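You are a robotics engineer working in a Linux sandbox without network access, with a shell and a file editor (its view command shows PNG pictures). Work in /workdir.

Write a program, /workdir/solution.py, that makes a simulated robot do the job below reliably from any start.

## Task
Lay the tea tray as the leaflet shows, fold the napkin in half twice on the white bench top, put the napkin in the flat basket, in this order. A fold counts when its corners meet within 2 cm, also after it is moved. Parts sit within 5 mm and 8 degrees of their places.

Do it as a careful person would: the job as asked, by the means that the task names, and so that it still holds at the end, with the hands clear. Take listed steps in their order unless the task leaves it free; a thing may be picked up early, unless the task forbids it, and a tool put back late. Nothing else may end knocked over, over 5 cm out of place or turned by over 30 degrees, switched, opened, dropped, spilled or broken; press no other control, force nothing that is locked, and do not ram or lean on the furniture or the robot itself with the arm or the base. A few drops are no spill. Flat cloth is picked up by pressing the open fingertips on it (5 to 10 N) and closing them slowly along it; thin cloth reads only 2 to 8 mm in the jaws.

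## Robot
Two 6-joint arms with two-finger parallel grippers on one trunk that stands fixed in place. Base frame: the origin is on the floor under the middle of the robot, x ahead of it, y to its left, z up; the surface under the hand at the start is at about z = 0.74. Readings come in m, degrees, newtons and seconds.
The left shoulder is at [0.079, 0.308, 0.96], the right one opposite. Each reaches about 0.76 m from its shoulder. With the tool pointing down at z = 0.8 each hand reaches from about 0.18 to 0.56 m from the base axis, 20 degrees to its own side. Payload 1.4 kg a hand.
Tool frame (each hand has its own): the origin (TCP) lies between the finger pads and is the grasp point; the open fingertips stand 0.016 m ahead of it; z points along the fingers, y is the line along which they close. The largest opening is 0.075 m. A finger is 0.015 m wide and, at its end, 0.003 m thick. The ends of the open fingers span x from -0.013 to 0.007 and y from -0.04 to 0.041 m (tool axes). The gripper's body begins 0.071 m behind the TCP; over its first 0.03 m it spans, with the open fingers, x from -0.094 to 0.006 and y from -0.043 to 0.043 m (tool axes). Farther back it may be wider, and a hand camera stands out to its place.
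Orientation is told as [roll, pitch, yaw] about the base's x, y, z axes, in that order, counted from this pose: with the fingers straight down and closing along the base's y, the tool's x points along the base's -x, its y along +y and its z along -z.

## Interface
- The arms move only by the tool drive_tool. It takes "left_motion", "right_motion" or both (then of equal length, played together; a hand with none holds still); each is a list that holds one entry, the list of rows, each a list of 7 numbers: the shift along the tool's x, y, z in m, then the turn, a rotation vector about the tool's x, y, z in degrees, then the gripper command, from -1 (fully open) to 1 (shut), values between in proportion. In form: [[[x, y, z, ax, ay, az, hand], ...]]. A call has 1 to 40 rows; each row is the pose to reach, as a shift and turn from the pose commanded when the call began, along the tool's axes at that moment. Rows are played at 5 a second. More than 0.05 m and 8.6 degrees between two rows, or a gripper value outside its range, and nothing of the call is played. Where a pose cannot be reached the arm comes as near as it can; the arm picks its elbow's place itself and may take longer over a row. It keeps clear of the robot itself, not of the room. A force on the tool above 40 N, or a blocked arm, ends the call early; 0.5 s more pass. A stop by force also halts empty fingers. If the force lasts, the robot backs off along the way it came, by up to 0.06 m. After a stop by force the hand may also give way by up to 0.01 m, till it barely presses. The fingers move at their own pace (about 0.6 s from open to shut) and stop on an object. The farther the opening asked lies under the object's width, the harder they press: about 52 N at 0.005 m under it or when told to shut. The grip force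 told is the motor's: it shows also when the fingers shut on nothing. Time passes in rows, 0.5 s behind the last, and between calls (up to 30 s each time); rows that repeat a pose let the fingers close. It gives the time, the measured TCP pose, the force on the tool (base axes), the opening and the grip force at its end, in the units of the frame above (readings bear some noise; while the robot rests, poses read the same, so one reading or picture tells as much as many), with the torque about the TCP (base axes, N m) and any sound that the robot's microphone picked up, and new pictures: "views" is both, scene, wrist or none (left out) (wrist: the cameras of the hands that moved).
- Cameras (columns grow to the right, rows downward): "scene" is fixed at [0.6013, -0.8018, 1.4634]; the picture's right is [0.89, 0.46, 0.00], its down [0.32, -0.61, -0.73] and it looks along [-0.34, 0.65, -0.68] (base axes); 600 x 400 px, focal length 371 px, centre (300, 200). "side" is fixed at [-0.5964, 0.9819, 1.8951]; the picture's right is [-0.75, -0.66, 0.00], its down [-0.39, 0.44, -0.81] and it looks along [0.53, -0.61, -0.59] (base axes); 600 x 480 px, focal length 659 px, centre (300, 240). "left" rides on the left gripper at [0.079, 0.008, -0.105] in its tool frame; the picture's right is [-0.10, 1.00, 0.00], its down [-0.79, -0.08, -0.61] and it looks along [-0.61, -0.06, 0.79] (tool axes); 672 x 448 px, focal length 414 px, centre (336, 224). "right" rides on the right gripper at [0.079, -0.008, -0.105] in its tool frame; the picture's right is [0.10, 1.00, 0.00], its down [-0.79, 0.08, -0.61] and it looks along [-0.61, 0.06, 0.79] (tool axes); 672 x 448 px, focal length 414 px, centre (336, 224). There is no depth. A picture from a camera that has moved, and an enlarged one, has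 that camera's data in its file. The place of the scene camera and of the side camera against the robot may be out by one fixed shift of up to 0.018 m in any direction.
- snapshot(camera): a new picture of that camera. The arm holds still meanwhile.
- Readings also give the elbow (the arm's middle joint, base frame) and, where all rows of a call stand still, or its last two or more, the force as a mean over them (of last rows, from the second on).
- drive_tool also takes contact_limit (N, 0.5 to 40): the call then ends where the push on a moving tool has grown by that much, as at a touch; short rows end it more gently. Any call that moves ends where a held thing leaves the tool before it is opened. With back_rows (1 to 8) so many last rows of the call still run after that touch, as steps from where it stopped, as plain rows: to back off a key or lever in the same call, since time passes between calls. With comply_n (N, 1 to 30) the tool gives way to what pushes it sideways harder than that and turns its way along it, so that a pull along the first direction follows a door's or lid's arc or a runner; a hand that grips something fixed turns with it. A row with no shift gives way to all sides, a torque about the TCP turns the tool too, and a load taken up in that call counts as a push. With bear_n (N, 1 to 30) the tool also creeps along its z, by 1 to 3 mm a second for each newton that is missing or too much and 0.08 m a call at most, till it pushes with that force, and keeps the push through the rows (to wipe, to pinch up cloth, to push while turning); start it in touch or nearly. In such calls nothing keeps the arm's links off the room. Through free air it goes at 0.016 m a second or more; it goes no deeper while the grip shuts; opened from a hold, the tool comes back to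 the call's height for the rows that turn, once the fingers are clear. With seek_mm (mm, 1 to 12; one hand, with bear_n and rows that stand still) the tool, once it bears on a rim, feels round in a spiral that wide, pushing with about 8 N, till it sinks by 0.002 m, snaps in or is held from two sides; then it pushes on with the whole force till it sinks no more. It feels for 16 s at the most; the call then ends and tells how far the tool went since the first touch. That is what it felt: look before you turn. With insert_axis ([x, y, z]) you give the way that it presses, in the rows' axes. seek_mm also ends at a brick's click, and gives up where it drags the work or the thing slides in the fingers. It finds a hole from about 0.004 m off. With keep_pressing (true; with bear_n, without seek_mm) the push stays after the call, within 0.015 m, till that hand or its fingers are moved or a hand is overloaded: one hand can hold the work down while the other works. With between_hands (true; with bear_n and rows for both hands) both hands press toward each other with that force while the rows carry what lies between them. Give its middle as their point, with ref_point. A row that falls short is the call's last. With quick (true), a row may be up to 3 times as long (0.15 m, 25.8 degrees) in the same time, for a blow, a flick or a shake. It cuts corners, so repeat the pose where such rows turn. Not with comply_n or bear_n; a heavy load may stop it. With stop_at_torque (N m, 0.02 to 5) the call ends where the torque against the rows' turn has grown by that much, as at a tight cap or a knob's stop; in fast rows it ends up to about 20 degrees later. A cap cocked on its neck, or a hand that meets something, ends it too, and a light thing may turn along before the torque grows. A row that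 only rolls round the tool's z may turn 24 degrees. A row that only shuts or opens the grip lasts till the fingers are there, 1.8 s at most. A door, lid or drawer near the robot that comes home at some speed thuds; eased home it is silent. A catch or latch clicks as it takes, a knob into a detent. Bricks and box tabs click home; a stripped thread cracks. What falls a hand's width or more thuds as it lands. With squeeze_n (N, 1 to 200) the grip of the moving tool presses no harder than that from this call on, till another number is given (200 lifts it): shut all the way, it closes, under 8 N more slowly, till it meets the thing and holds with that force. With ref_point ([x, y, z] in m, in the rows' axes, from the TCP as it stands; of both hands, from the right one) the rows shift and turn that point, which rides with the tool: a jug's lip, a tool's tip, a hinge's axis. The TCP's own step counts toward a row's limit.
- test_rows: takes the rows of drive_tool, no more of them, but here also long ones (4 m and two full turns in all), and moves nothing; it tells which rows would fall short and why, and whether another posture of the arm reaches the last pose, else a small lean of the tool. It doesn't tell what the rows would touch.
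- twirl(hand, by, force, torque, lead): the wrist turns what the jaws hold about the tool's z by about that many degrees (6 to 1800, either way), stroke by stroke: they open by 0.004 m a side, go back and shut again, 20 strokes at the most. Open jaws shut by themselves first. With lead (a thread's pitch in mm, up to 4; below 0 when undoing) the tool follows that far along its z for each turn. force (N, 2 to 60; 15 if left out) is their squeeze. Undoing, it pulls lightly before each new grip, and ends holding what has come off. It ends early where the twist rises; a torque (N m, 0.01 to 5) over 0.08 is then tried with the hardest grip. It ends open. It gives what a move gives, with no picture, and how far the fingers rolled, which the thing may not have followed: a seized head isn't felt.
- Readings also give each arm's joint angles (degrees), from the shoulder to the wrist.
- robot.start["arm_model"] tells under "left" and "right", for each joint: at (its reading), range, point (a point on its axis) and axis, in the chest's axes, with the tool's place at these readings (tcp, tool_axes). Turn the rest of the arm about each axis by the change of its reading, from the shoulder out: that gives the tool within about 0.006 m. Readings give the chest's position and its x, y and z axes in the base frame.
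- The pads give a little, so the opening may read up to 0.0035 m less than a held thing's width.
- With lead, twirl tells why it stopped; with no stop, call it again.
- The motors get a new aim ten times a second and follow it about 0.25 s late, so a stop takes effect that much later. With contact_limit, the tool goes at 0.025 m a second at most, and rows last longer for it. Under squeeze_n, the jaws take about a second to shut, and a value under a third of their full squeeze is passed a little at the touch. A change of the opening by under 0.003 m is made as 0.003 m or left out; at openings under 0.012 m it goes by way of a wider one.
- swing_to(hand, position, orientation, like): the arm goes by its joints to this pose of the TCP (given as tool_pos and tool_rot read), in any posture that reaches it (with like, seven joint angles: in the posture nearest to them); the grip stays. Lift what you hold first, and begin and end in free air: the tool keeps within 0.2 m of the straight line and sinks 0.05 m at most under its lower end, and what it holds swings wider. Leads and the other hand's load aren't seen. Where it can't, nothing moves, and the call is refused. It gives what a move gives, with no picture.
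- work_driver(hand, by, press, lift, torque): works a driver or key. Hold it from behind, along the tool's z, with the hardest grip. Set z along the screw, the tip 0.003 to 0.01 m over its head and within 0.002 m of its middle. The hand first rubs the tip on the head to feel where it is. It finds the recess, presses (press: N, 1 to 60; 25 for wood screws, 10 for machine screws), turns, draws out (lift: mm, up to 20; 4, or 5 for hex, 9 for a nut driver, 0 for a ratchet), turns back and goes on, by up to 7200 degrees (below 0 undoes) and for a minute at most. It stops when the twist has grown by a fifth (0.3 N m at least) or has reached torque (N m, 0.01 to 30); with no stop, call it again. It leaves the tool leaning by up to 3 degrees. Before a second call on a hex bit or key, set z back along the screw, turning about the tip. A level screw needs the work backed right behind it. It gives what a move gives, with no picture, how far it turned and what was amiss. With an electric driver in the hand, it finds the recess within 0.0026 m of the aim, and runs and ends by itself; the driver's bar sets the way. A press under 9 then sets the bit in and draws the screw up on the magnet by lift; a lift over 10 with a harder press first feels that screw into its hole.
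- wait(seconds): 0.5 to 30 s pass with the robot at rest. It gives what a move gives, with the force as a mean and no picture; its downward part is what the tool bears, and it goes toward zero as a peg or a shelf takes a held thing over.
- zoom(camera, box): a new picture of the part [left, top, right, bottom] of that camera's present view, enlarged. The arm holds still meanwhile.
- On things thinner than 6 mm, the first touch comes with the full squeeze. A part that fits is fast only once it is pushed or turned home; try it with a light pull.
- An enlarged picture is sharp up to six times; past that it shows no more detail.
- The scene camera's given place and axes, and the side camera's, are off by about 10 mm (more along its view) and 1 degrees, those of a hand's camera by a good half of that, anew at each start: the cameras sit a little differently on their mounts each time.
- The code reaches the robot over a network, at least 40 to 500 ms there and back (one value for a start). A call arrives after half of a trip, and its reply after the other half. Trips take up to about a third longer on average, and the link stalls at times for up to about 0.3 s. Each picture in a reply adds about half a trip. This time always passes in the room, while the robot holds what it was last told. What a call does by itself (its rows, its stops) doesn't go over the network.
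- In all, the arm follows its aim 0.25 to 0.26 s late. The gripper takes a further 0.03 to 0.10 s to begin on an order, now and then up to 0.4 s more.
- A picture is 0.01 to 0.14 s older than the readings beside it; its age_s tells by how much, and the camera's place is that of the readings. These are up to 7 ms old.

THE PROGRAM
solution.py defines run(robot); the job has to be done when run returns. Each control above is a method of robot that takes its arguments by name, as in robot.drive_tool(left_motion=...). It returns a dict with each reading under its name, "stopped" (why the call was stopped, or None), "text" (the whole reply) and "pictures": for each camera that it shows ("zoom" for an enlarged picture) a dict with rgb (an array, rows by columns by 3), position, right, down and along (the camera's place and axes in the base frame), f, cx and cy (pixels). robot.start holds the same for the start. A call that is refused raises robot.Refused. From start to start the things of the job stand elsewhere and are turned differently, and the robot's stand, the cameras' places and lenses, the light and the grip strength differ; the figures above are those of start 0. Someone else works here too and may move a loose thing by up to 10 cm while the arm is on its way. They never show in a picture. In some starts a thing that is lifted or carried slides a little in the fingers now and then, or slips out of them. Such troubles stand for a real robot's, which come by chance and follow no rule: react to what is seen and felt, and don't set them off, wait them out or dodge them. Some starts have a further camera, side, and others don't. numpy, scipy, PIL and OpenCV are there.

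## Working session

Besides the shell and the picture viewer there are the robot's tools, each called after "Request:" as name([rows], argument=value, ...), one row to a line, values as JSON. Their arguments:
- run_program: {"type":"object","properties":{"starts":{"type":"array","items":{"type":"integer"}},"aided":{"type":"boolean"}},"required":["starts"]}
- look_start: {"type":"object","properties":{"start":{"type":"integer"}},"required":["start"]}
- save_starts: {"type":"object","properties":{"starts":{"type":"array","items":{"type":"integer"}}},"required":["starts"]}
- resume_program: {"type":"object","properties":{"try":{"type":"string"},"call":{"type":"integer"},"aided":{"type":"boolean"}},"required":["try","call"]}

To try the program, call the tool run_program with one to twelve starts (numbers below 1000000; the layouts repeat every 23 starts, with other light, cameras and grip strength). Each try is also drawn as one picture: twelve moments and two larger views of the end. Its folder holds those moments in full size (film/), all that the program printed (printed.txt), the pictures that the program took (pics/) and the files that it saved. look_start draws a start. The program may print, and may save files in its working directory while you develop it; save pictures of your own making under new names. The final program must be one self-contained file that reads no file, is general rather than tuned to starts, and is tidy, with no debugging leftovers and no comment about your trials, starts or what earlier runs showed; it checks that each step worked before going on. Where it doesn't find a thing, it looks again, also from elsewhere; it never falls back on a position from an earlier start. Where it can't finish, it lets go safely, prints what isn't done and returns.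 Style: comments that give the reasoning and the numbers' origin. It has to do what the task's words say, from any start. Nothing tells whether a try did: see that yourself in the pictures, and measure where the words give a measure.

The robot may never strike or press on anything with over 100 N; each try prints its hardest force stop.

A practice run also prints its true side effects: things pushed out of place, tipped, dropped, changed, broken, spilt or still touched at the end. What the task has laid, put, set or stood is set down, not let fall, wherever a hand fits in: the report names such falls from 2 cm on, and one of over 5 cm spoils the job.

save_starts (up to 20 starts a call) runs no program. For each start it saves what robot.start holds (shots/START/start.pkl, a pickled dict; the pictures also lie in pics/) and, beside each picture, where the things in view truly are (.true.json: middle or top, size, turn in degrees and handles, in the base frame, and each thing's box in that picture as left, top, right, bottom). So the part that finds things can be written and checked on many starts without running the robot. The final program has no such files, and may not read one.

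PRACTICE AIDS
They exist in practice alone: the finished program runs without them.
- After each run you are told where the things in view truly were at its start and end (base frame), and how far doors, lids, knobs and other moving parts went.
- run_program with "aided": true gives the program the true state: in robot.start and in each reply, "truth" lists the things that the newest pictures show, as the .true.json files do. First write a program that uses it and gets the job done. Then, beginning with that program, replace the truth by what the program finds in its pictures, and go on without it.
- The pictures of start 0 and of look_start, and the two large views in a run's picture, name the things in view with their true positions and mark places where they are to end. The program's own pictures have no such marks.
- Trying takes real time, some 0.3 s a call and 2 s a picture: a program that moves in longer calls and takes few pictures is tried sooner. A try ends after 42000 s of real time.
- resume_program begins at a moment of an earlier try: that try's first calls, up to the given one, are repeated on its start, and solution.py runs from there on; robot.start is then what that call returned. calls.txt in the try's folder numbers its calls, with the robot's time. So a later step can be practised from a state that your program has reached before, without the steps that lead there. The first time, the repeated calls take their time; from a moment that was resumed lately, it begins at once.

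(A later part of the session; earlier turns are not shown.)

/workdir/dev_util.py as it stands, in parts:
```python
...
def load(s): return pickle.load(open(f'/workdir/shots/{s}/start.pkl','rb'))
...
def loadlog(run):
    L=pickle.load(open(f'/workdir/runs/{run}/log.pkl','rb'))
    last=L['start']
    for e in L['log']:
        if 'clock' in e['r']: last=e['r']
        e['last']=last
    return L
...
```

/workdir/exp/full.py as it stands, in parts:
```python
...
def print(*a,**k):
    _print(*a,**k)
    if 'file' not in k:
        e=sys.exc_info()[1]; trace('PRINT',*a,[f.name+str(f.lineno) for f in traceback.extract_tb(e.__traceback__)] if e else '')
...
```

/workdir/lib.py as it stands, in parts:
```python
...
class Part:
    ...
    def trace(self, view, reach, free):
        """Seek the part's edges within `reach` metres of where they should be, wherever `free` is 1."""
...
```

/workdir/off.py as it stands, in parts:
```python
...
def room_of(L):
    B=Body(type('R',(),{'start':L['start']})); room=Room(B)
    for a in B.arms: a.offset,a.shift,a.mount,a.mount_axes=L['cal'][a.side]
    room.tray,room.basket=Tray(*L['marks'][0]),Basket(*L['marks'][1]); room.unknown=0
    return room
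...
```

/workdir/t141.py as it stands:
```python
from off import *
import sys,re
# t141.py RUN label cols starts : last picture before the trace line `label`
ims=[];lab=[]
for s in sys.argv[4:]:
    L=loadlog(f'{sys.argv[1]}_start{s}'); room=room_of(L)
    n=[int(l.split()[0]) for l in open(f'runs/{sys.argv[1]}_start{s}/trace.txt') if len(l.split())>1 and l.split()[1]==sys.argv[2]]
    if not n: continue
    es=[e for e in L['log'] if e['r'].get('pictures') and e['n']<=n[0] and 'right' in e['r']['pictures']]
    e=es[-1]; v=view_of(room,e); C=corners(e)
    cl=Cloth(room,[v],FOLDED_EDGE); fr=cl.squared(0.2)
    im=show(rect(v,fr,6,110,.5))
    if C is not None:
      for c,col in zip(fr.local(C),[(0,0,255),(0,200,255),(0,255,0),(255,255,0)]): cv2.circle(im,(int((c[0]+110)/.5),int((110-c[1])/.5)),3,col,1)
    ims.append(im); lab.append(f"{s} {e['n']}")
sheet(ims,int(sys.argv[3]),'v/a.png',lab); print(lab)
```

```bash
cd /workdir; cat src/70_tray.py
```

```text
# ---------------------------------------------------------------- laying the tray

# Where a part belongs: on a ring of the tray, or at `offset` from the foot of its `host`, the teapot.
# `turned` parts must also face the way the tray does. It waits `hover` above that and is let go at `drop`.
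Seat = namedtuple('Seat', 'ring turned host offset hover drop', defaults=(0, False, None, 0, 0.028, 0.0))
TEAPOT_SEAT = Seat(0, turned=True)
Hold = namedtuple('Hold', 'cost axes')
Hop = namedtuple('Hop', 'cost arm pick_axes spot put_axes')

YAWS = rad(np.arange(0, 360, 15))
TILTS = (0, 8, 16, 24, 32, 40, 46, 52, 58, 64)
# Seen at a slant, an error in height shows as one in place; so a part is seated by a steep hand.
STEEP_TILTS = TILTS[:4]
HOVER = 0.065
CARRY_STEP = 0.022
# How far a part may sit off in the fingers (ahead, sideways, up): the jaws centre it, but it can swing between them.
IN_HAND = np.array([0.004, 0.001, 0.004, 0.02, 0.06, 0.05])


def seat_pose(room, part, seat):
    """The part as it is to stand in the end."""
    place = seat.host.place + seat.offset if seat.host else room.tray.ring(seat.ring)
    return Part(part.kind, place, room.tray.axes if seat.turned else about_z(part.yaw))


def grip_place(part, axes):
    return part.at(part.kind.grip.height * UP) - part.kind.grip.ahead * axes[:, 2]


def open_for(part, margin=0.012):
    return min(FULL_GAP, part.kind.grip.width + 2 * margin)


def holds(room, arm, part, pose, tilts, gap, near=(), rise=0.0):
    """The ways in which an arm can hold a part at a pose and `rise` above it, by tilt and yaw in the part's frame."""
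    kept = room.parts
    room.parts = room.others(part) + [pose]
    clearance = room.gauge(arm, [pose, *near], alone=True)
    room.parts = kept
    found = {}
    for tilt, (index, yaw) in product(tilts, enumerate(YAWS)):
        axes = hand_axes(pose.yaw + yaw, rad(tilt))
        place = grip_place(pose, axes)
        there = arm.solve(place, axes)
        before = None if there is None else arm.solve(place - HOVER * axes[:, 2], axes, there)
        if before is None or rise and arm.solve(place + rise * UP, axes, there) is None:
            continue
        space = min(clearance(q, gap) for q in (there, (there + before) / 2, before))
        if space > 0.003:
            slack = min(np.minimum(q - arm.low, arm.high - q).min() for q in (there, before))
            found[tilt, index] = Hold(tilt / 30 + 150 * max(0, 0.016 - space) + 8 * max(0, 0.25 - slack)
                                      + 2 * max(0, EASY_ELBOW - arm.elbow(there)) + 0.15 * abs(there[5]), axes)
    return found


def best_hop(room, arm, part, picks, spot, tilts, turned, near=()):
    """The best way to take the part to a spot with one of these holds, or None."""
    puts = holds(room, arm, part, spot, sorted({tilt for tilt, _ in picks} & set(tilts)), open_for(part, 0.005), near, 0.05)
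    hops = [Hop(pick.cost + put.cost + 0.1 * abs(turn_of(put.axes @ pick.axes.T)[2]), arm, pick.axes, spot, put.axes)
            for (tilt, yaw), pick in picks.items() for (put_tilt, put_yaw), put in puts.items()
            if tilt == put_tilt and (yaw == put_yaw or not turned)]
    return min(hops, key=lambda hop: hop.cost, default=None)


def free_spots(room, part, arm):
    """Places on the bench where a part can wait for the left hand, the handiest first."""
    spots = np.insert(grid_over([0.29, -0.16], [0.54, 0.6], 0.03).reshape(-1, 2), 2, BENCH, axis=1)
    space = np.min([np.linalg.norm((spots - other.place)[:, :2], axis=1) - other.kind.shape.radius
                    for other in room.others(part)]
                   + [(abs(thing.local(spots)[:, :2]) - half).max(axis=1)
                      for thing, half in ((room.tray, TRAY_HALF), (room.basket, BASKET_HALF))], axis=0) - part.kind.shape.radius
    carry = np.linalg.norm(spots - part.place, axis=1)
    reach = np.array([[one.bearing(spot)[1] for one in (room.body.left, arm)] for spot in spots])
    cost = carry + 6 * np.maximum(reach - [0.42, 0.52], 0).sum(axis=1) + 10 * np.maximum(0.08 - space, 0)
    return [spots[i] for i in np.argsort(cost) if space[i] > 0.03 and carry[i] > 0.05]


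def plan_hop(room, part, seat):
    """The next move of a part (None if there is none), and whether it ends in the seat or only on the way there."""
    if off_tray(room, part.place):
        part.place = at_height(part.place, BENCH)
    # At the low knob of the lid, a greater tilt than 46 degrees brings the hand's camera down to the bench.
    tilts = [tilt for tilt in TILTS if tilt <= 46 or part.kind is not LID]
    picks = {arm: holds(room, arm, part, part, tilts, open_for(part), hosts(room, seat)) for arm in room.body.arms}
    goal = seat_pose(room, part, seat)
    hops = [best_hop(room, arm, part, picks[arm], goal, STEEP_TILTS, seat.turned, hosts(room, seat)) for arm in picks]
    hops = [hop for hop in hops if hop]
    if hops and min(hop.cost for hop in hops) < 4.5:
        return min(hops, key=lambda hop: hop.cost), True
    for arm in sorted(picks, key=lambda arm: min((hold.cost for hold in picks[arm].values()), default=np.inf)):
        for place in free_spots(room, part, arm)[:24:4] if picks[arm] else ():
            hop = best_hop(room, arm, part, picks[arm], Part(part.kind, place, about_z(part.yaw)), TILTS, False)
            if hop:
                return hop, False
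    return (hops[0], True) if hops else (None, False)


def hosts(room, seat):
    """The parts that something in this seat rests on."""
    return [part for part in room.parts if seat.host and part.kind in (TEAPOT, STRAINER)
            and apart(part.place, seat.host.place) < 0.01]


def glide(room, arm, place, axes, step=0.015, **options):
    """Move the hand in a straight line."""
    track = straight(arm, arm.goal, place, axes)
    if track is None:
        raise Trouble(f'the {arm.side} arm does not reach that far')
    room.follow(arm, track, step, **options)


def set_jaws(room, arm, gap, **options):
    room.body.play({arm: [arm.goal] * 2}, {arm: gap}, **options)


def as_seen(room, part):
    """What shows of a part, and the parts that may hide it: on the teapot just its top, which nothing hides."""
    if part.place[2] < TRAY_FLOOR + 0.015:
        return part, room.others(part)
    return Part(FLANGE if part.kind is STRAINER else part.kind, part.place, part.axes), []


def look_at(room, view, part, shift, height):
    """Correct a standing part's place by a fresh picture; False if it is not about there."""
    shown, others = as_seen(room, part)
    seen = shown.fitted(view, standing(part.kind, shift, height), others, reach=shift)
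    if seen.score < 0.7:
        found = search_parts(part.kind, view, part.place - 0.045, part.place + 0.045, part.place[2], others)
        seen = max(found + [seen], key=lambda one: one.score)
    trace('look', part.kind.name, round(seen.score, 2), ((seen.place - part.place) * 1e3).round(1))
    # Seen from low down, the lid's dome mirrors the bench, and half of its outline is lost.
    if seen.score < (0.3 if part.kind is LID else 0.5):
        return False
    if part.kind is TIN:
        seen.axes = part.axes
        room.label_known &= apart(seen.place, part.place) < 0.012
        room.note_label(seen, view, others)
    part.become(seen)
    return True


def find_again(room, part):
    """Look for a part: where it should be, then round that place, then all over the bench and the tray."""
    room.unknown = 0.08
    try:
        near = looks_at(room, part.middle, (0, 45, -45), 5, 0.3)
        views = list(islice(near, 1))
        if views and look_at(room, views[0], part, 0.012, 0.004):
            return
        room.label_known &= part.kind is not TIN
        levels = (*WORK_AREA, BENCH), (room.tray.place - 0.16, room.tray.place + 0.16, TRAY_FLOOR)
        for looks in (None, OVERVIEW[:4], OVERVIEW[4:]):
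            views += looks_everywhere(room, looks) if looks else near
            found = [one for level in levels for one in agreed_parts(part.kind, views, *level, room.others(part))]
            if found and max(one.score for one in found) > 0.55:
                part.become(max(found, key=lambda one: one.score))
                return
    finally:
        room.unknown = 0.0
    raise Trouble(f'the {part.kind.name} is not to be seen')


def find_label(room, tin):
    """Look at the tin from its sides till an edge of the label is seen."""
    if not room.label_known:
        for view in looks_at(room, tin.middle, (60, -60, 0, 100, -100), 20, 0.24):
            seek_label(room, tin, view)
            if room.label_known:
                break


def pick_up(room, part, hop):
    """Take a part and lift it a little; False if it turns out to stand elsewhere."""
    arm, axes, gap, planned = hop.arm, hop.pick_axes, open_for(part), part.place
    room.park(room.body.other(arm))
    hover = arm.solve(grip_place(part, axes) - HOVER * axes[:, 2], axes)
    if hover is None or not room.go(arm, hover, gap, [part]):
        raise Trouble(f'no clear way to the {part.kind.name}')
    if not look_at(room, room.body.look(arm), part, 0.012, 0.004):
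        raise Trouble(f'the {part.kind.name} is not where it was')
    if apart(part.place, planned) > 0.025:
        return False
    glide(room, arm, grip_place(part, axes) - 0.035 * axes[:, 2], axes)
    room.body.settle([arm], 0.0015, 2)
    planned = part.place
    if not look_at(room, room.body.look(arm), part, 0.006, 0.003) or apart(part.place, planned) > 0.01:
        raise Trouble(f'the {part.kind.name} is not where it was')
    glide(room, arm, grip_place(part, axes), axes, 0.006)
    room.body.settle([arm], 0.001, 3)
    set_jaws(room, arm, 0.0, squeeze_n=part.kind.grip.squeeze)
    place, axes = arm.pose()
    trace('grip', part.kind.name, arm.gap, ((place - grip_place(part, axes)) * 1e3).round(1))
    # The jaws have drawn the part to their middle.
    part.place = part.place + axes[:, 1] * (axes[:, 1] @ (place - grip_place(part, axes)))
    arm.load, arm.held = part, ((part.place - place) @ axes, axes.T @ part.axes)
    arm.way_back = hop._replace(spot=copy(part), put_axes=hop.pick_axes)
    check_grip(arm)
    room.follow(arm, lifted(arm, arm.goal, place[2] + Seat().hover), 0.012)
    # Unless the command makes up for it, the load drags the hand down by as much as half of that height.
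    room.body.settle([arm], 0.003, 3)
    return True


def check_grip(arm):
    """The pads give by up to 3.5 mm, so the opening reads that much under the width."""
    if not -0.007 < arm.gap - arm.load.kind.grip.width < 0.003:
        raise Trouble(f'the {arm.load.kind.name} is not in the fingers')


def carried(arm, q=None):
    place, axes = arm.pose(q)
    return Part(arm.load.kind, place + axes @ arm.held[0], axes @ arm.held[1])


def look_at_load(room, arm):
    """Measure how the part sits in the fingers, as it may have slid or swung; gives the picture."""
    check_grip(arm)
    view, expected, (place, axes) = room.body.look(arm), carried(arm), arm.pose()
    leeway = IN_HAND * [1, 1, 1, 1, 1, 1 if expected.kind is TEAPOT else 0.02]
    frame = about_z(heading(axes[:, 1]) - np.pi / 2)

    def fitted(swing, slide):
        swung = turn(rad(swing) * frame[:, 1])
        guess = Part(expected.kind, place + swung @ (expected.place + slide * UP - place), swung @ expected.axes)
        return guess.fitted(view, leeway, reach=0.005, frame=frame)
    # From above, a leaning part looks much like an upright one; so another guess must fit clearly better.
    seen = fitted(0, 0)
    for poor, swings, slides in ((0.7, [0], (-0.008, 0.008, -0.016)), (0.48, (25, -25, 50, -50), (0, -0.012))):
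        if seen.score < poor:
            other = max((fitted(*guess) for guess in product(swings, slides)), key=lambda one: one.score)
            seen = other if other.score > seen.score + 0.15 else seen
    trace('load', round(seen.score, 2), ((seen.place - expected.place) * 1e3).round(1),
          np.degrees(turn_of(seen.axes @ expected.axes.T)).round(1))
    if seen.score > 0.45:
        if seen.kind is TIN:
            room.note_label(seen, view)
        place, axes = arm.pose(view.q)
        arm.held = (seen.place - place) @ axes, axes.T @ seen.axes
    arm.load.become(carried(arm))
    return view


def hand_for(arm, place, axes, yaw=None):
    """The tool pose, near these axes, that has the held part upright at a place (and facing `yaw`)."""
    axes = arm.upright(axes)
    if yaw is not None:
        axes = about_z(wrapped(yaw - heading(axes @ arm.held[1][:, 0]))) @ axes
    return place - axes @ arm.held[0], axes


def check_swing(arm, axes):
    """The room round a planned hold allows the hand to make up for about 12 degrees."""
    if np.linalg.norm(turn_of(arm.upright(axes) @ axes.T)) > rad(12):
        raise Trouble(f'the {arm.load.kind.name} has swung in the fingers')


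def seat_in(room, view, part, seat):
    """Where this picture shows the seat, which takes the arm's remaining error out; None if it does not tell."""
    if seat.host:
        covers = [Part(FLANGE, other.place) for other in hosts(room, seat) if other.kind is STRAINER and other is not part]
        seen = seat.host.fitted(view, standing(TEAPOT, 0.005, 0.0015), [part, *covers], reach=0.005)
        trace('host', round(seen.score, 2), ((seen.place - seat.host.place) * 1e3).round(1))
        return seen.place + seat.offset if seen.score > 0.3 else None
    for shown in (view.without(room.parts, 1), view):
        with suppress(Trouble):
            seen = room.tray.sight(shown, np.array([0.005, 0.005, 0.0015, 0.005, 0.005, 0.008])).seen
            place = view.place + view.axes @ seen.axes.T @ (room.tray.local(room.tray.ring(seat.ring)) - seen.place)
            trace('ring', ((place - room.tray.ring(seat.ring)) * 1e3).round(1), '' if shown is not view else 'bare')
            return place
    trace('ring unseen')
    return None


def put_down(room, part, hop, seat, wary=False):
    """Carry the held part low over the bench to a spot, or to its seat, and set it down there.

    If `wary`, it gives up on a seat that does not show within the arm's own error, 7 mm, of where it should be.
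    """
    arm, place, axes = hop.arm, hop.spot.place, hop.put_axes
    yaw = hop.spot.yaw if seat and seat.turned else None
    hover, drop = (seat.hover, seat.drop) if seat else (Seat().hover, 0.0)
    look_at_load(room, arm)
    check_swing(arm, axes)
    goal = arm.solve(*hand_for(arm, place + hover * UP, axes, yaw))
    track = None if goal is None else room.route(arm, goal, arm.gap)
    if not track:
        raise Trouble(f'no clear way for the {part.kind.name}')
    room.follow(arm, track, CARRY_STEP)
    # Over a seat the hand looks, comes nearer, and looks again.
    for height in (hover - 0.007 if seat.host else 0.010,) * 2 if seat else (0.010,):
        view = look_at_load(room, arm)
        check_swing(arm, axes)
        seen = seat and seat_in(room, view, part, seat)
        place = place if seen is None else seen
        glide(room, arm, *hand_for(arm, place + height * UP, axes, yaw))
        room.body.settle([arm], 0.0008, 3)
    if seat and (wary or seat.host) and place is hop.spot.place or wary and apart(place, hop.spot.place) > 0.007:
        raise Trouble(f'the place of the {part.kind.name} is not where it was')
    trace('before', ((carried(arm).place - place) * 1e3).round(1))
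    # The joints' friction leads the hand astray on the way down, so it is set right once more just short of the end.
    glide(room, arm, *hand_for(arm, place + (drop + 0.004) * UP, axes, yaw), 0.005)
    room.body.settle([arm], 0.0008, 2)
    glide(room, arm, *hand_for(arm, place + drop * UP, axes, yaw), 0.004)
    trace('down', ((carried(arm).place - place) * 1e3).round(1), arm.force)
    release(room, arm, hop.spot.place[2])


def release(room, arm, level):
    """Open the fingers a little and draw them off the part, which then stands on that level."""
    part, (place, axes) = arm.load, arm.pose(arm.goal)
    part.become(Part(part.kind, at_height(carried(arm).place, level), about_z(carried(arm).yaw)))
    set_jaws(room, arm, open_for(part, 0.005))
    arm.load = None
    glide(room, arm, place - HOVER * axes[:, 2], axes)


def sits_right(room, part, seat, views, share):
    """Whether the first of these pictures that shows part and seat has it within a share of the task's tolerance."""
    for view in views:
        goal = seat_in(room, view, part, seat)
        if goal is not None:
            break
    else:
        raise Trouble(f'the place of the {part.kind.name} is not to be seen')
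    shown, others = as_seen(room, part)
    lean = 0.04 if seat.host else 1e-3
    seen = Part(shown.kind, goal, part.axes).fitted(
        view, np.array([0.005, 0.005, 0.001, lean, lean, 0.1 if part.kind is TEAPOT else 1e-3]), others, reach=0.005)
    if seen.score < 0.4:
        trace('CHECK', part.kind.name, round(seen.score, 2))
        raise Trouble(f'the {part.kind.name} is not in its place')
    part.become(Part(part.kind, seat_pose(room, part, seat).place + seen.place - goal, about_z(seen.yaw)))
    if part.kind is TIN:
        room.label_known = False
        seek_label(room, part, view)
        find_label(room, part)
    off, lean = apart(seen.place, goal), np.degrees(np.arccos(min(1.0, seen.axes[2, 2])))
    askew = abs(np.degrees(wrapped(part.yaw - room.tray.yaw))) * seat.turned
    trace('CHECK', part.kind.name, round(seen.score, 2), ((seen.place - goal) * 1e3).round(1), round(lean, 1), round(askew, 1))
    # The task allows 5 mm and 8 degrees. The teapot's neck centres what lies level in it.
    return max(off / 0.005, lean / 8, askew / 8) < (0.9 if seat.host else share)


def way_down(room, arm):
    """A hop that stands the load upright, however it now sits in the fingers: where it came from, or else on a free spot."""
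    back, clearance = arm.way_back, room.gauge(arm, alone=True)
    for place, yaw in product([back.spot.place] + free_spots(room, arm.load, arm)[:24:4], sorted(wrapped(YAWS), key=abs)):
        tool_place, axes = hand_for(arm, place, about_z(yaw) @ back.put_axes)
        postures = [arm.solve(tool_place + by, axes) for by in (0, Seat().hover * UP, -HOVER * axes[:, 2])]
        if all(q is not None for q in postures) and clearance(postures[0], open_for(arm.load, 0.005)) > 0.002:
            return back._replace(spot=Part(arm.load.kind, place), put_axes=axes)
    raise Trouble(f'there is no place to stand the {arm.load.kind.name} on')


def put_back(room, arm):
    """Stand a held part somewhere safe or, failing that, set it down where it is."""
    try:
        check_grip(arm)
        put_down(room, arm.load, way_down(room, arm), None)
    except Trouble:
        if arm.load:
            foot, (place, axes) = carried(arm).place, arm.pose()
            level = TRAY_FLOOR if (abs(room.tray.local(foot)[:2]) < TRAY_HALF).all() else BENCH
            with suppress(Trouble):
                if arm.gap > 0.5 * arm.load.kind.grip.width:
                    glide(room, arm, place - (foot[2] - level) * UP, axes, 0.005, contact_limit=18)
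            release(room, arm, level)


def back_off(room):
    """After trouble: set down what is still held, and draw both hands up."""
    for arm in room.body.arms:
        room.body.renew_aim(arm)
        if arm.load:
            put_back(room, arm)
        room.follow(arm, lifted(arm, arm.goal, BENCH + 0.13), 0.02)


def draw_near(room, part):
    """Hook the shut fingers over the lid's knob and draw it toward the robot.

    With its camera to one side the hand can lean farther, and so reach farther, than it can for a grip.
    """
    arm = min(room.body.arms, key=lambda arm: arm.bearing(part.place)[1])
    way, clearance = arm.bearing(part.place)[0], room.gauge(arm, [part], alone=True, touching=True)
    # With the fingertips here, the lower finger's back rests on the knob's far edge, 10 mm from its end.
    hook = 0.017 * flat(way) + 0.025 * UP
    for lean, spin in product((58, 62, 66, 70), (90, -90)) if part.kind is LID else ():
        pinch = Pinch(arm, part.place + hook, way, rad(lean), 0.0, rad(spin))
        q = pinch.posture()
        if q is not None and arm.elbow(q) > TIGHT_ELBOW and clearance(q, 0.0) > 0.002:
            break
    else:
        raise Trouble(f'no hand can get hold of the {part.kind.name}')
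    room.park(room.body.other(arm))
    hover(room, pinch.backed(0.06), 0.04)
    room.body.settle([arm], 0.002, 2)
    if not look_at(room, room.body.look(arm), part, 0.012, 0.004):
        raise Trouble('the lid is not where it was')
    pinch = pinch._replace(tips=part.place + hook)
    change_jaws(room, [pinch.backed(0.04).shifted(0.012 * UP)], 0.0)
    move(room, [raised([pinch], 0.012)], 0.008)
    room.body.settle([arm], 0.0015, 3)
    move(room, [[pinch]], 0.004)
    move(room, [[pinch]], rows=5, pushes={arm: np.linspace(0.5, 2.5, 5)})
    trace('hook', lean, (arm.tips() - pinch.tips) * 1e3, arm.force, np.degrees(arm.q[2]))
    move(room, [[pinch.shifted(-0.06 * flat(way))]], 0.005, pushes={arm: 2.5})
    trace('drawn', (arm.tips() - arm.pinch.tips) * 1e3, arm.force)
    move(room, [[arm.pinch]], rows=5, pushes={arm: np.linspace(2, 0, 5)})
    move(room, [raised([arm.pinch], 0.03)], 0.008)
    part.place = part.place - 0.055 * flat(way)


def check_teapot(room, seat):
    """See that the teapot, which is to take a part, is still in its own seat, or bring it back with what it holds."""
    inside = [part for part in hosts(room, seat) if part is not seat.host]
    room.parts = [part for part in room.parts if part not in inside]
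    try:
        find_again(room, seat.host)
        if apart(seat.host.place, room.tray.ring(TEAPOT_SEAT.ring)) > 0.008:
            bring(room, seat.host, TEAPOT_SEAT)
    finally:
        for part in inside:
            part.place = at_height(seat.host.place, part.place[2])
        room.parts += inside


def bring(room, part, seat):
    """Move a part to its seat, hop by hop, till a picture shows it sitting right."""
    seatings, troubles, lost, views = 0, 0, False, []
    for _ in range(14):
        try:
            if lost:
                back_off(room)
                was_moved(room, room.tray)
                find_again(room, part)
                if seat.host and part.place[2] < TRAY_RIM:
                    check_teapot(room, seat)
            lost = False
            if views or np.linalg.norm(part.place - seat_pose(room, part, seat).place) < 0.012:
                seatings += 1
                views = chain(views, looks_at(room, part.middle, (0, 50, -50), 0, 0.24))
                if sits_right(room, part, seat, views, min(0.55 + 0.12 * seatings, 0.9)):
                    return
            if part.kind is TIN:
                find_label(room, part)
            hop, final = plan_hop(room, part, seat)
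            if not hop:
                draw_near(room, part)
                lost = True
                continue
            trace('HOP', part.kind.name, hop.arm.side, final, round(hop.cost, 1), hop.spot.place.round(3),
                  [(int(np.degrees(heading(a[:, 1]))) - 90, int(np.degrees(np.arccos(-a[2, 2])) + .5)) for a in (hop.pick_axes, hop.put_axes)])
            views = []
            if pick_up(room, part, hop):
                # The seat may have been moved, unless the tray has just been looked at after trouble.
                put_down(room, part, hop, seat if final else None, final and not troubles)
                views = [room.body.look(hop.arm)] if final else []
        except Trouble as trouble:
            print(f'Trying again: {trouble}.')
            troubles, lost, views = troubles + 1, True, []
            if troubles > 5:
                break
    raise Trouble(f'the {part.kind.name} could not be put in its place')


def lay_tray(room):
    """The leaflet's steps: teapot, strainer, lid, tin, and the three cups."""
    teapot, tin, *cups, lid, strainer = room.parts
    bring(room, teapot, TEAPOT_SEAT)
    # The flange (35 mm up) rests on the neck (66 mm); the fingertips reach 8 mm below it.
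    bring(room, strainer, Seat(host=teapot, offset=0.031 * UP, hover=0.046, drop=0.009))
    # The lid's rim (6 mm up) rests on the flange's top (36.5 mm).
    bring(room, lid, Seat(host=teapot, offset=strainer.place - teapot.place + 0.0305 * UP, hover=0.02))
    bring(room, tin, Seat(1, turned=True))
    # From the left to the right, so that no cup has to be carried over another.
    cups.sort(key=lambda cup: -cup.place[1])
    for cup, ring in zip(cups, sorted((2, 3, 4), key=lambda ring: -room.tray.ring(ring)[1])):
        bring(room, cup, Seat(ring))
```

```bash
cd /workdir; cat runs/047_start248/printed.txt; ls runs/047_start248 runs/047_start248/film; python3 - <<'EOF'
from off import *
L=loadlog('047_start248'); room=room_of(L)
for e in L['log']:
    if 515<e['n']<530:
        r=e['r']
        if 'clock' in r: print(e['n'],e['call'],r['clock'],r['right_tool_pos'],r['right_tool_rot'],r['right_force'],r['stopped'],len(e['args'].get('right_motion',[[]])[0]), [ (t['top_z'],t['centre'],t['size']) for t in r['truth'] if t['name']=='napkin'])
print(L['cal']['right'][1],[e['state']['shift'] for e in L['log'] if e['n']>495 and 'state' in e])
EOF
```

```text
All done.
runs/047_start248:
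calls.txt
film
film.png
log.pkl
pics
printed.txt
solution.py
trace.txt

runs/047_start248/film:
00_0s.png
01_36s.png
02_97s.png
03_145s.png
04_221s.png
05_276s.png
06_343s.png
07_423s.png
08_523s.png
09_681s.png
10_854s.png
11_1005s.pngTraceback (most recent call last):
  File "<stdin>", line 6, in <module>
KeyError: 'size'
```

```bash
cd /workdir; python3 - <<'EOF'
from off import *
L=loadlog('047_start248'); room=room_of(L)
for e in L['log']:
    if 515<e['n']<530:
        r=e['r']
        if 'clock' in r: print(e['n'],e['call'],r['clock'],r['right_tool_pos'],r['right_tool_rot'],r['right_force'],r['stopped'],len(e['args'].get('right_motion',[[]])[0]), [ (t['top_z'],t['centre']) for t in r['truth'] if t['name']=='napkin'])
print(L['cal']['right'][1],[e['state']['shift'] for e in L['log'] if e['n']>495 and 'state' in e])
print([t for t in L['log'][521]['r']['truth'] if t['name']=='napkin'])
EOF
python3 t141.py 047 packet 4 248 245 236 251 261 263 252 256
```

```text
516 drive_tool 969.7 [0.391, -0.225, 0.7616] [35.8, -1.5, 34.2] [-3.5, 2.3, 2.6] None 1 [(0.774, [0.396, -0.154, 0.746])]
517 drive_tool 971.0 [0.3886, -0.2244, 0.7634] [36.5, -1.0, 34.1] [-4.1, 1.9, 4.9] None 3 [(0.775, [0.396, -0.154, 0.746])]
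518 drive_tool 972.2 [0.3887, -0.2244, 0.7634] [36.5, -1.0, 34.1] [-3.3, 2.1, 3.2] None 0 [(0.775, [0.396, -0.155, 0.746])]
519 drive_tool 974.0 [0.3888, -0.2245, 0.7634] [36.5, -1.0, 34.1] [-3.0, 1.6, 3.9] None 0 [(0.775, [0.396, -0.155, 0.746])]
520 drive_tool 979.6 [0.389, -0.2248, 0.7634] [36.4, -1.1, 34.0] [-3.4, 0.7, 4.2] None 0 [(0.775, [0.396, -0.155, 0.746])]
521 drive_tool 980.9 [0.3997, -0.237, 0.7721] [34.5, -2.0, 34.4] [4.6, -0.6, -2.9] None 3 [(0.782, [0.4, -0.168, 0.748])]
522 drive_tool 983.5 [0.4267, -0.3296, 0.7999] [39.8, -2.6, -5.8] [3.7, -1.8, -1.1] None 10 [(0.808, [0.468, -0.278, 0.757])]
523 drive_tool 988.6 [0.3158, -0.4976, 0.7769] [21.3, -1.9, -6.3] [1.6, -2.3, -0.9] None 22 [(0.795, [0.364, -0.445, 0.749])]
524 drive_tool 989.6 [0.3141, -0.4908, 0.7688] [20.3, -0.7, -6.3] [2.1, -4.8, 1.4] None 2 [(0.795, [0.365, -0.441, 0.748])]
525 drive_tool 991.8 [0.3213, -0.474, 0.7716] [19.5, -1.9, -6.3] [5.6, -4.3, -3.3] None 7 [(0.791, [0.365, -0.44, 0.748])]
526 drive_tool 993.9 [0.3206, -0.4915, 0.8183] [19.3, -2.1, -6.1] [0.7, 0.0, -2.2] None 7 [(0.792, [0.365, -0.441, 0.747])]
527 drive_tool 995.8 [0.2938, -0.3811, 0.9676] [0.5, -1.9, -21.1] [2.0, -2.1, 0.1] None 6 [(0.792, [0.365, -0.441, 0.747])]
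529 drive_tool 998.7 [0.3737, -0.4183, 0.9668] [1.7, -1.3, -65.6] [-4.8, 2.2, -3.0] None 8 [(0.792, [0.365, -0.441, 0.747])]
[ 0.01617793 -0.00318476 -0.0053127 ] [[array([ 0.02208848, -0.00604083, -0.00608126]), array([ 0.01617793, -0.00318476, -0.00624095])], [array([ 0.02208848, -0.00604083, -0.00608126]), array([ 0.01617793, -0.00318476, -0.00624095])], [array([ 0.02208848, -0.00604083, -0.00608126]), array([ 0.01617793, -0.00318476, -0.00624095])], [array([ 0.02208848, -0.00604083, -0.01042246]), array([ 0.01617793, -0.00318476, -0.0053127 ])], [array([ 0.02208848, -0.00604083, -0.01042246]), array([ 0.01617793, -0.00318476, -0.0053127 ])]]
[{'name': 'napkin', 'centre': [0.468, -0.278, 0.757], 'corners': [[0.391, -0.212, 0.746], [0.411, -0.328, 0.786], [0.529, -0.357, 0.782], [0.543, -0.204, 0.742]], 'top_z': 0.808, 'own_corners': [[0.543, -0.204, 0.742], [0.54, -0.213, 0.741], [0.541, -0.222, 0.741], [0.54, -0.232, 0.748]], 'lies_open': 0.24}]
['248 500', '245 507', '236 550', '251 448', '261 505', '263 464', '252 461', '256 581']
```

View /workdir/runs/047_start248/film/11_1005s.png

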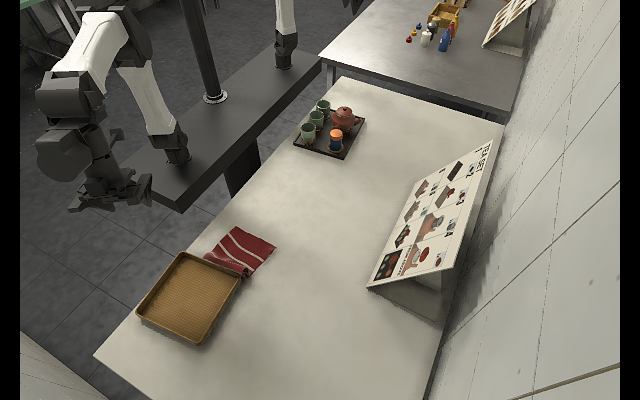

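View /workdir/v/a.png

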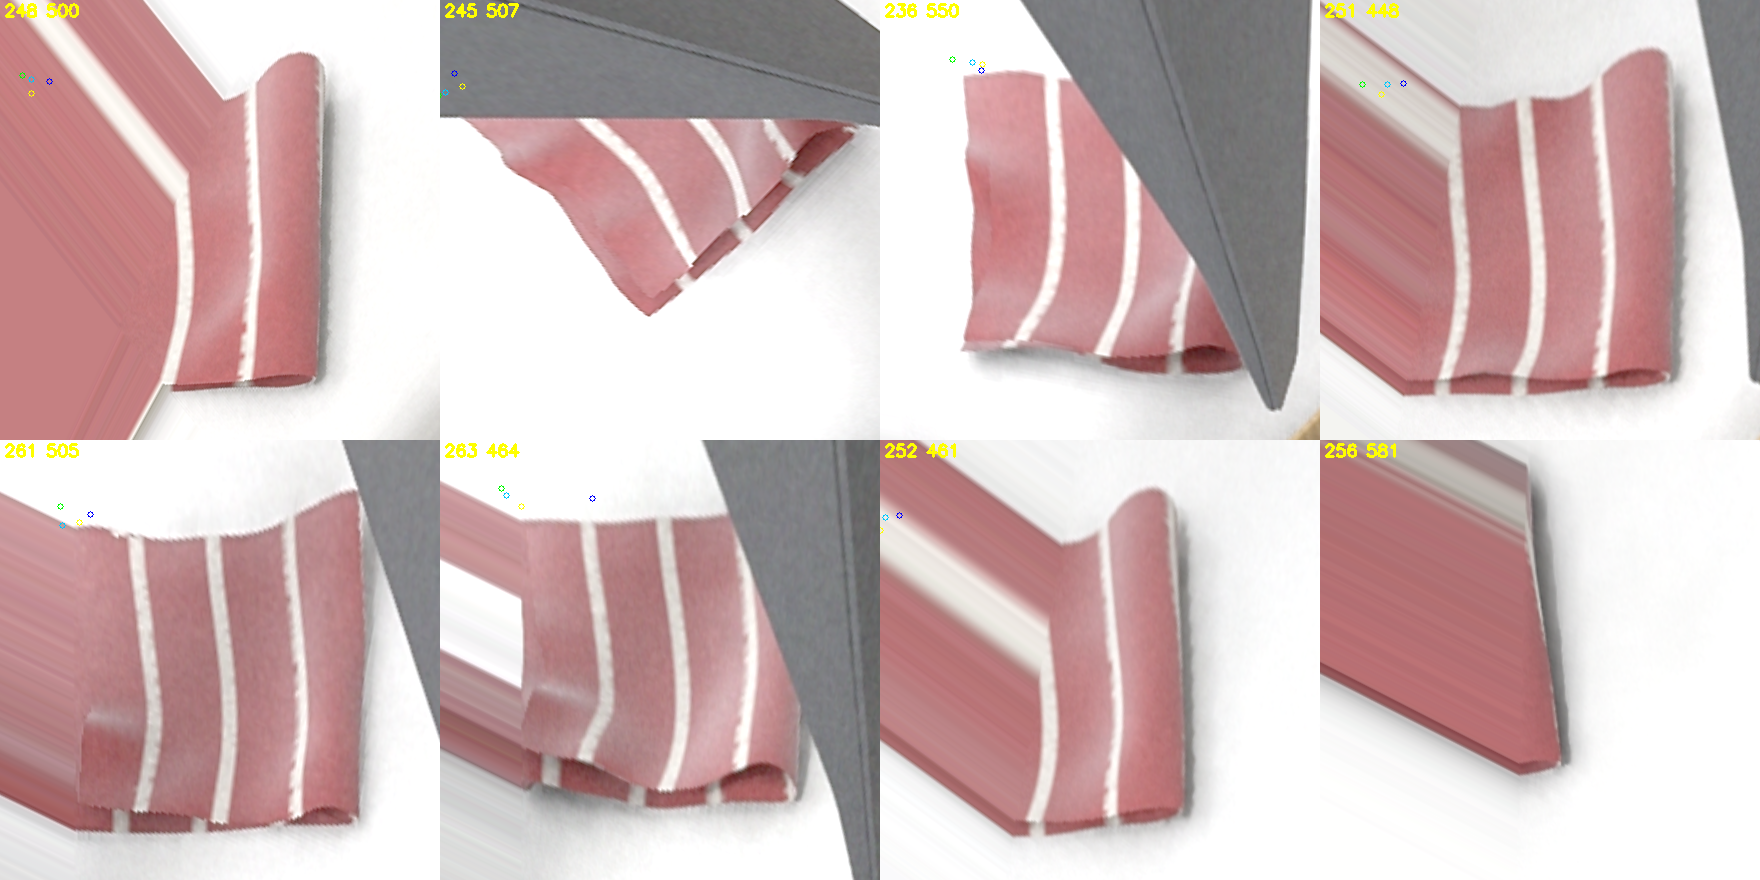

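```bash
cd /workdir; cat > t144.py <<'EOF'
import sys,glob,pickle,numpy as np
for run in sys.argv[1:]:
  for d in sorted(glob.glob(f'runs/{run}_start*')):
    try: L=pickle.load(open(d+'/log.pkl','rb'))
    except Exception: continue
    T=[l.split() for l in open(d+'/trace.txt')]
    ent=[int(w[0]) for w in T if len(w)>1 and w[1]=='entry']; ins=[int(w[0]) for w in T if len(w)>1 and w[1]=='in']
    def th(n,name):
        for e in L['log'][:n][::-1]:
            for t in e['r'].get('truth',[]):
                if t['name']==name: return t
    for a,b in zip(ent,ins):
        A,B=th(a,'flat basket'),th(b,'flat basket'); N=th(a,'napkin')
        if A and B: print(d[5:],np.round((np.array(B['centre'])-A['centre'])*1e3)[:2],B['yaw']-A['yaw'],'crease z',sorted(round((c[2]-.74)*1e3) for c in N['corners'])[2:],'top',round((N['top_z']-.74)*1e3))
EOF
python3 t144.py 043 044 045 046 047 048 049
```

```text
043_start101 [0. 0.] 0.0 crease z [1, 9] top 25
043_start101 [0. 0.] 0.0 crease z [1, 14] top 30
043_start102 [0. 0.] 0.0 crease z [2, 18] top 35
043_start102 [0. 0.] 0.0 crease z [2, 18] top 37
043_start102 [0. 0.] 0.0 crease z [1, 18] top 36
043_start103 [0. 0.] 0.0 crease z [4, 5] top 19
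043_start103 [0. 0.] 0.0 crease z [2, 7] top 29
043_start103 [-1.  0.] 0.0 crease z [2, 2] top 19
043_start104 [0. 0.] 0.0 crease z [4, 14] top 20
043_start104 [0. 0.] 0.0 crease z [2, 21] top 30
043_start107 [0. 0.] 0.0 crease z [7, 18] top 18
043_start107 [0. 0.] 0.0 crease z [10, 18] top 18
043_start107 [-1.  1.] 0.0 crease z [6, 18] top 18
043_start108 [0. 0.] 0.0 crease z [4, 4] top 21
043_start109 [0. 0.] 0.0 crease z [2, 5] top 21
043_start109 [0. 0.] 0.0 crease z [2, 18] top 22
043_start109 [0. 0.] 0.0 crease z [2, 15] top 23
043_start111 [0. 0.] 0.0 crease z [2, 19] top 20
043_start111 [0. 0.] 0.0 crease z [3, 16] top 22
043_start111 [0. 0.] 0.0 crease z [2, 5] top 19
043_start112 [0. 0.] 0.0 crease z [2, 11] top 33
043_start112 [0. 0.] 0.0 crease z [2, 10] top 24
043_start112 [0. 0.] 0.0 crease z [2, 25] top 25
043_start21 [0. 0.] 0.0 crease z [3, 7] top 23
044_start230 [0. 0.] 0.0 crease z [29, 43] top 63
044_start232 [0. 0.] 0.0 crease z [27, 41] top 63
044_start235 [0. 0.] 0.0 crease z [1, 20] top 20
044_start239 [0. 0.] 0.0 crease z [23, 48] top 61
044_start250 [0. 0.] 0.0 crease z [20, 38] top 59
045_start210 [0. 0.] 0.0 crease z [42, 43] top 59
045_start211 [0. 0.] 0.0 crease z [21, 50] top 64
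045_start230 [0. 0.] 0.0 crease z [22, 58] top 71
045_start232 [0. 0.] 0.0 crease z [24, 47] top 58
045_start235 [0. 0.] 0.0 crease z [32, 51] top 63
045_start239 [0. 0.] 0.0 crease z [12, 55] top 71
045_start242 [0. 0.] 0.0 crease z [31, 41] top 62
045_start245 [0. 0.] 0.0 crease z [24, 29] top 63
045_start247 [0. 0.] 0.0 crease z [18, 29] top 59
045_start250 [0. 0.] 0.0 crease z [30, 35] top 56
046_start209 [0. 0.] 0.0 crease z [41, 50] top 73
046_start210 [0. 0.] 0.0 crease z [22, 50] top 60
046_start230 [0. 0.] 0.0 crease z [31, 69] top 69
046_start232 [0. 0.] 0.0 crease z [48, 50] top 68
046_start235 [0. 0.] 0.0 crease z [35, 65] top 75
046_start239 [0. 0.] 0.0 crease z [40, 43] top 69
046_start242 [0. 0.] 0.0 crease z [39, 48] top 67
046_start245 [0. 0.] 0.0 crease z [37, 41] top 60
046_start247 [0. 0.] 0.0 crease z [27, 44] top 59
046_start250 [0. 0.] 0.0 crease z [23, 39] top 61
047_start211 [0. 0.] 0.0 crease z [43, 62] top 69
047_start236 [0. 0.] 0.0 crease z [31, 61] top 70
047_start239 [0. 0.] 0.0 crease z [33, 59] top 66
047_start245 [0. 1.] 0.0 crease z [38, 64] top 64
047_start247 [0. 0.] 0.0 crease z [36, 70] top 76
047_start248 [ -50. -175.] 14.0 crease z [42, 46] top 68
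047_start251 [0. 0.] 0.0 crease z [34, 58] top 72
047_start252 [0. 0.] 0.0 crease z [37, 67] top 69
047_start256 [0. 0.] 0.0 crease z [49, 49] top 67
047_start261 [0. 0.] 0.0 crease z [40, 56] top 63
047_start263 [0. 0.] 0.0 crease z [33, 56] top 69
048_start209 [0. 0.] 0.0 crease z [43, 66] top 83
048_start210 [0. 0.] 0.0 crease z [27, 51] top 79
048_start212 [0. 0.] 0.0 crease z [63, 83] top 101
048_start230 [0. 0.] 0.0 crease z [66, 85] top 86
048_start232 [0. 0.] 0.0 crease z [64, 90] top 93
048_start235 [0. 0.] 0.0 crease z [64, 67] top 89
048_start239 [0. 0.] 0.0 crease z [36, 68] top 80
048_start242 [0. 0.] 0.0 crease z [53, 67] top 79
048_start245 [0. 0.] 0.0 crease z [56, 77] top 90
048_start247 [0. 0.] 0.0 crease z [58, 73] top 88
048_start250 [0. 0.] 0.0 crease z [51, 59] top 80
049_start209 [0. 0.] 0.0 crease z [26, 60] top 74
049_start211 [0. 0.] 0.0 crease z [44, 74] top 74
049_start212 [0. 0.] 0.0 crease z [20, 65] top 74
049_start230 [0. 0.] 0.0 crease z [8, 53] top 67
049_start232 [0. 0.] 0.0 crease z [3, 18] top 20
049_start235 [0. 0.] 0.0 crease z [2, 13] top 17
049_start239 [0. 0.] 0.0 crease z [27, 51] top 67
049_start242 [0. 0.] 0.0 crease z [35, 61] top 77
049_start245 [0. 0.] 0.0 crease z [24, 81] top 81
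049_start250 [0. 0.] 0.0 crease z [22, 51] top 67
```

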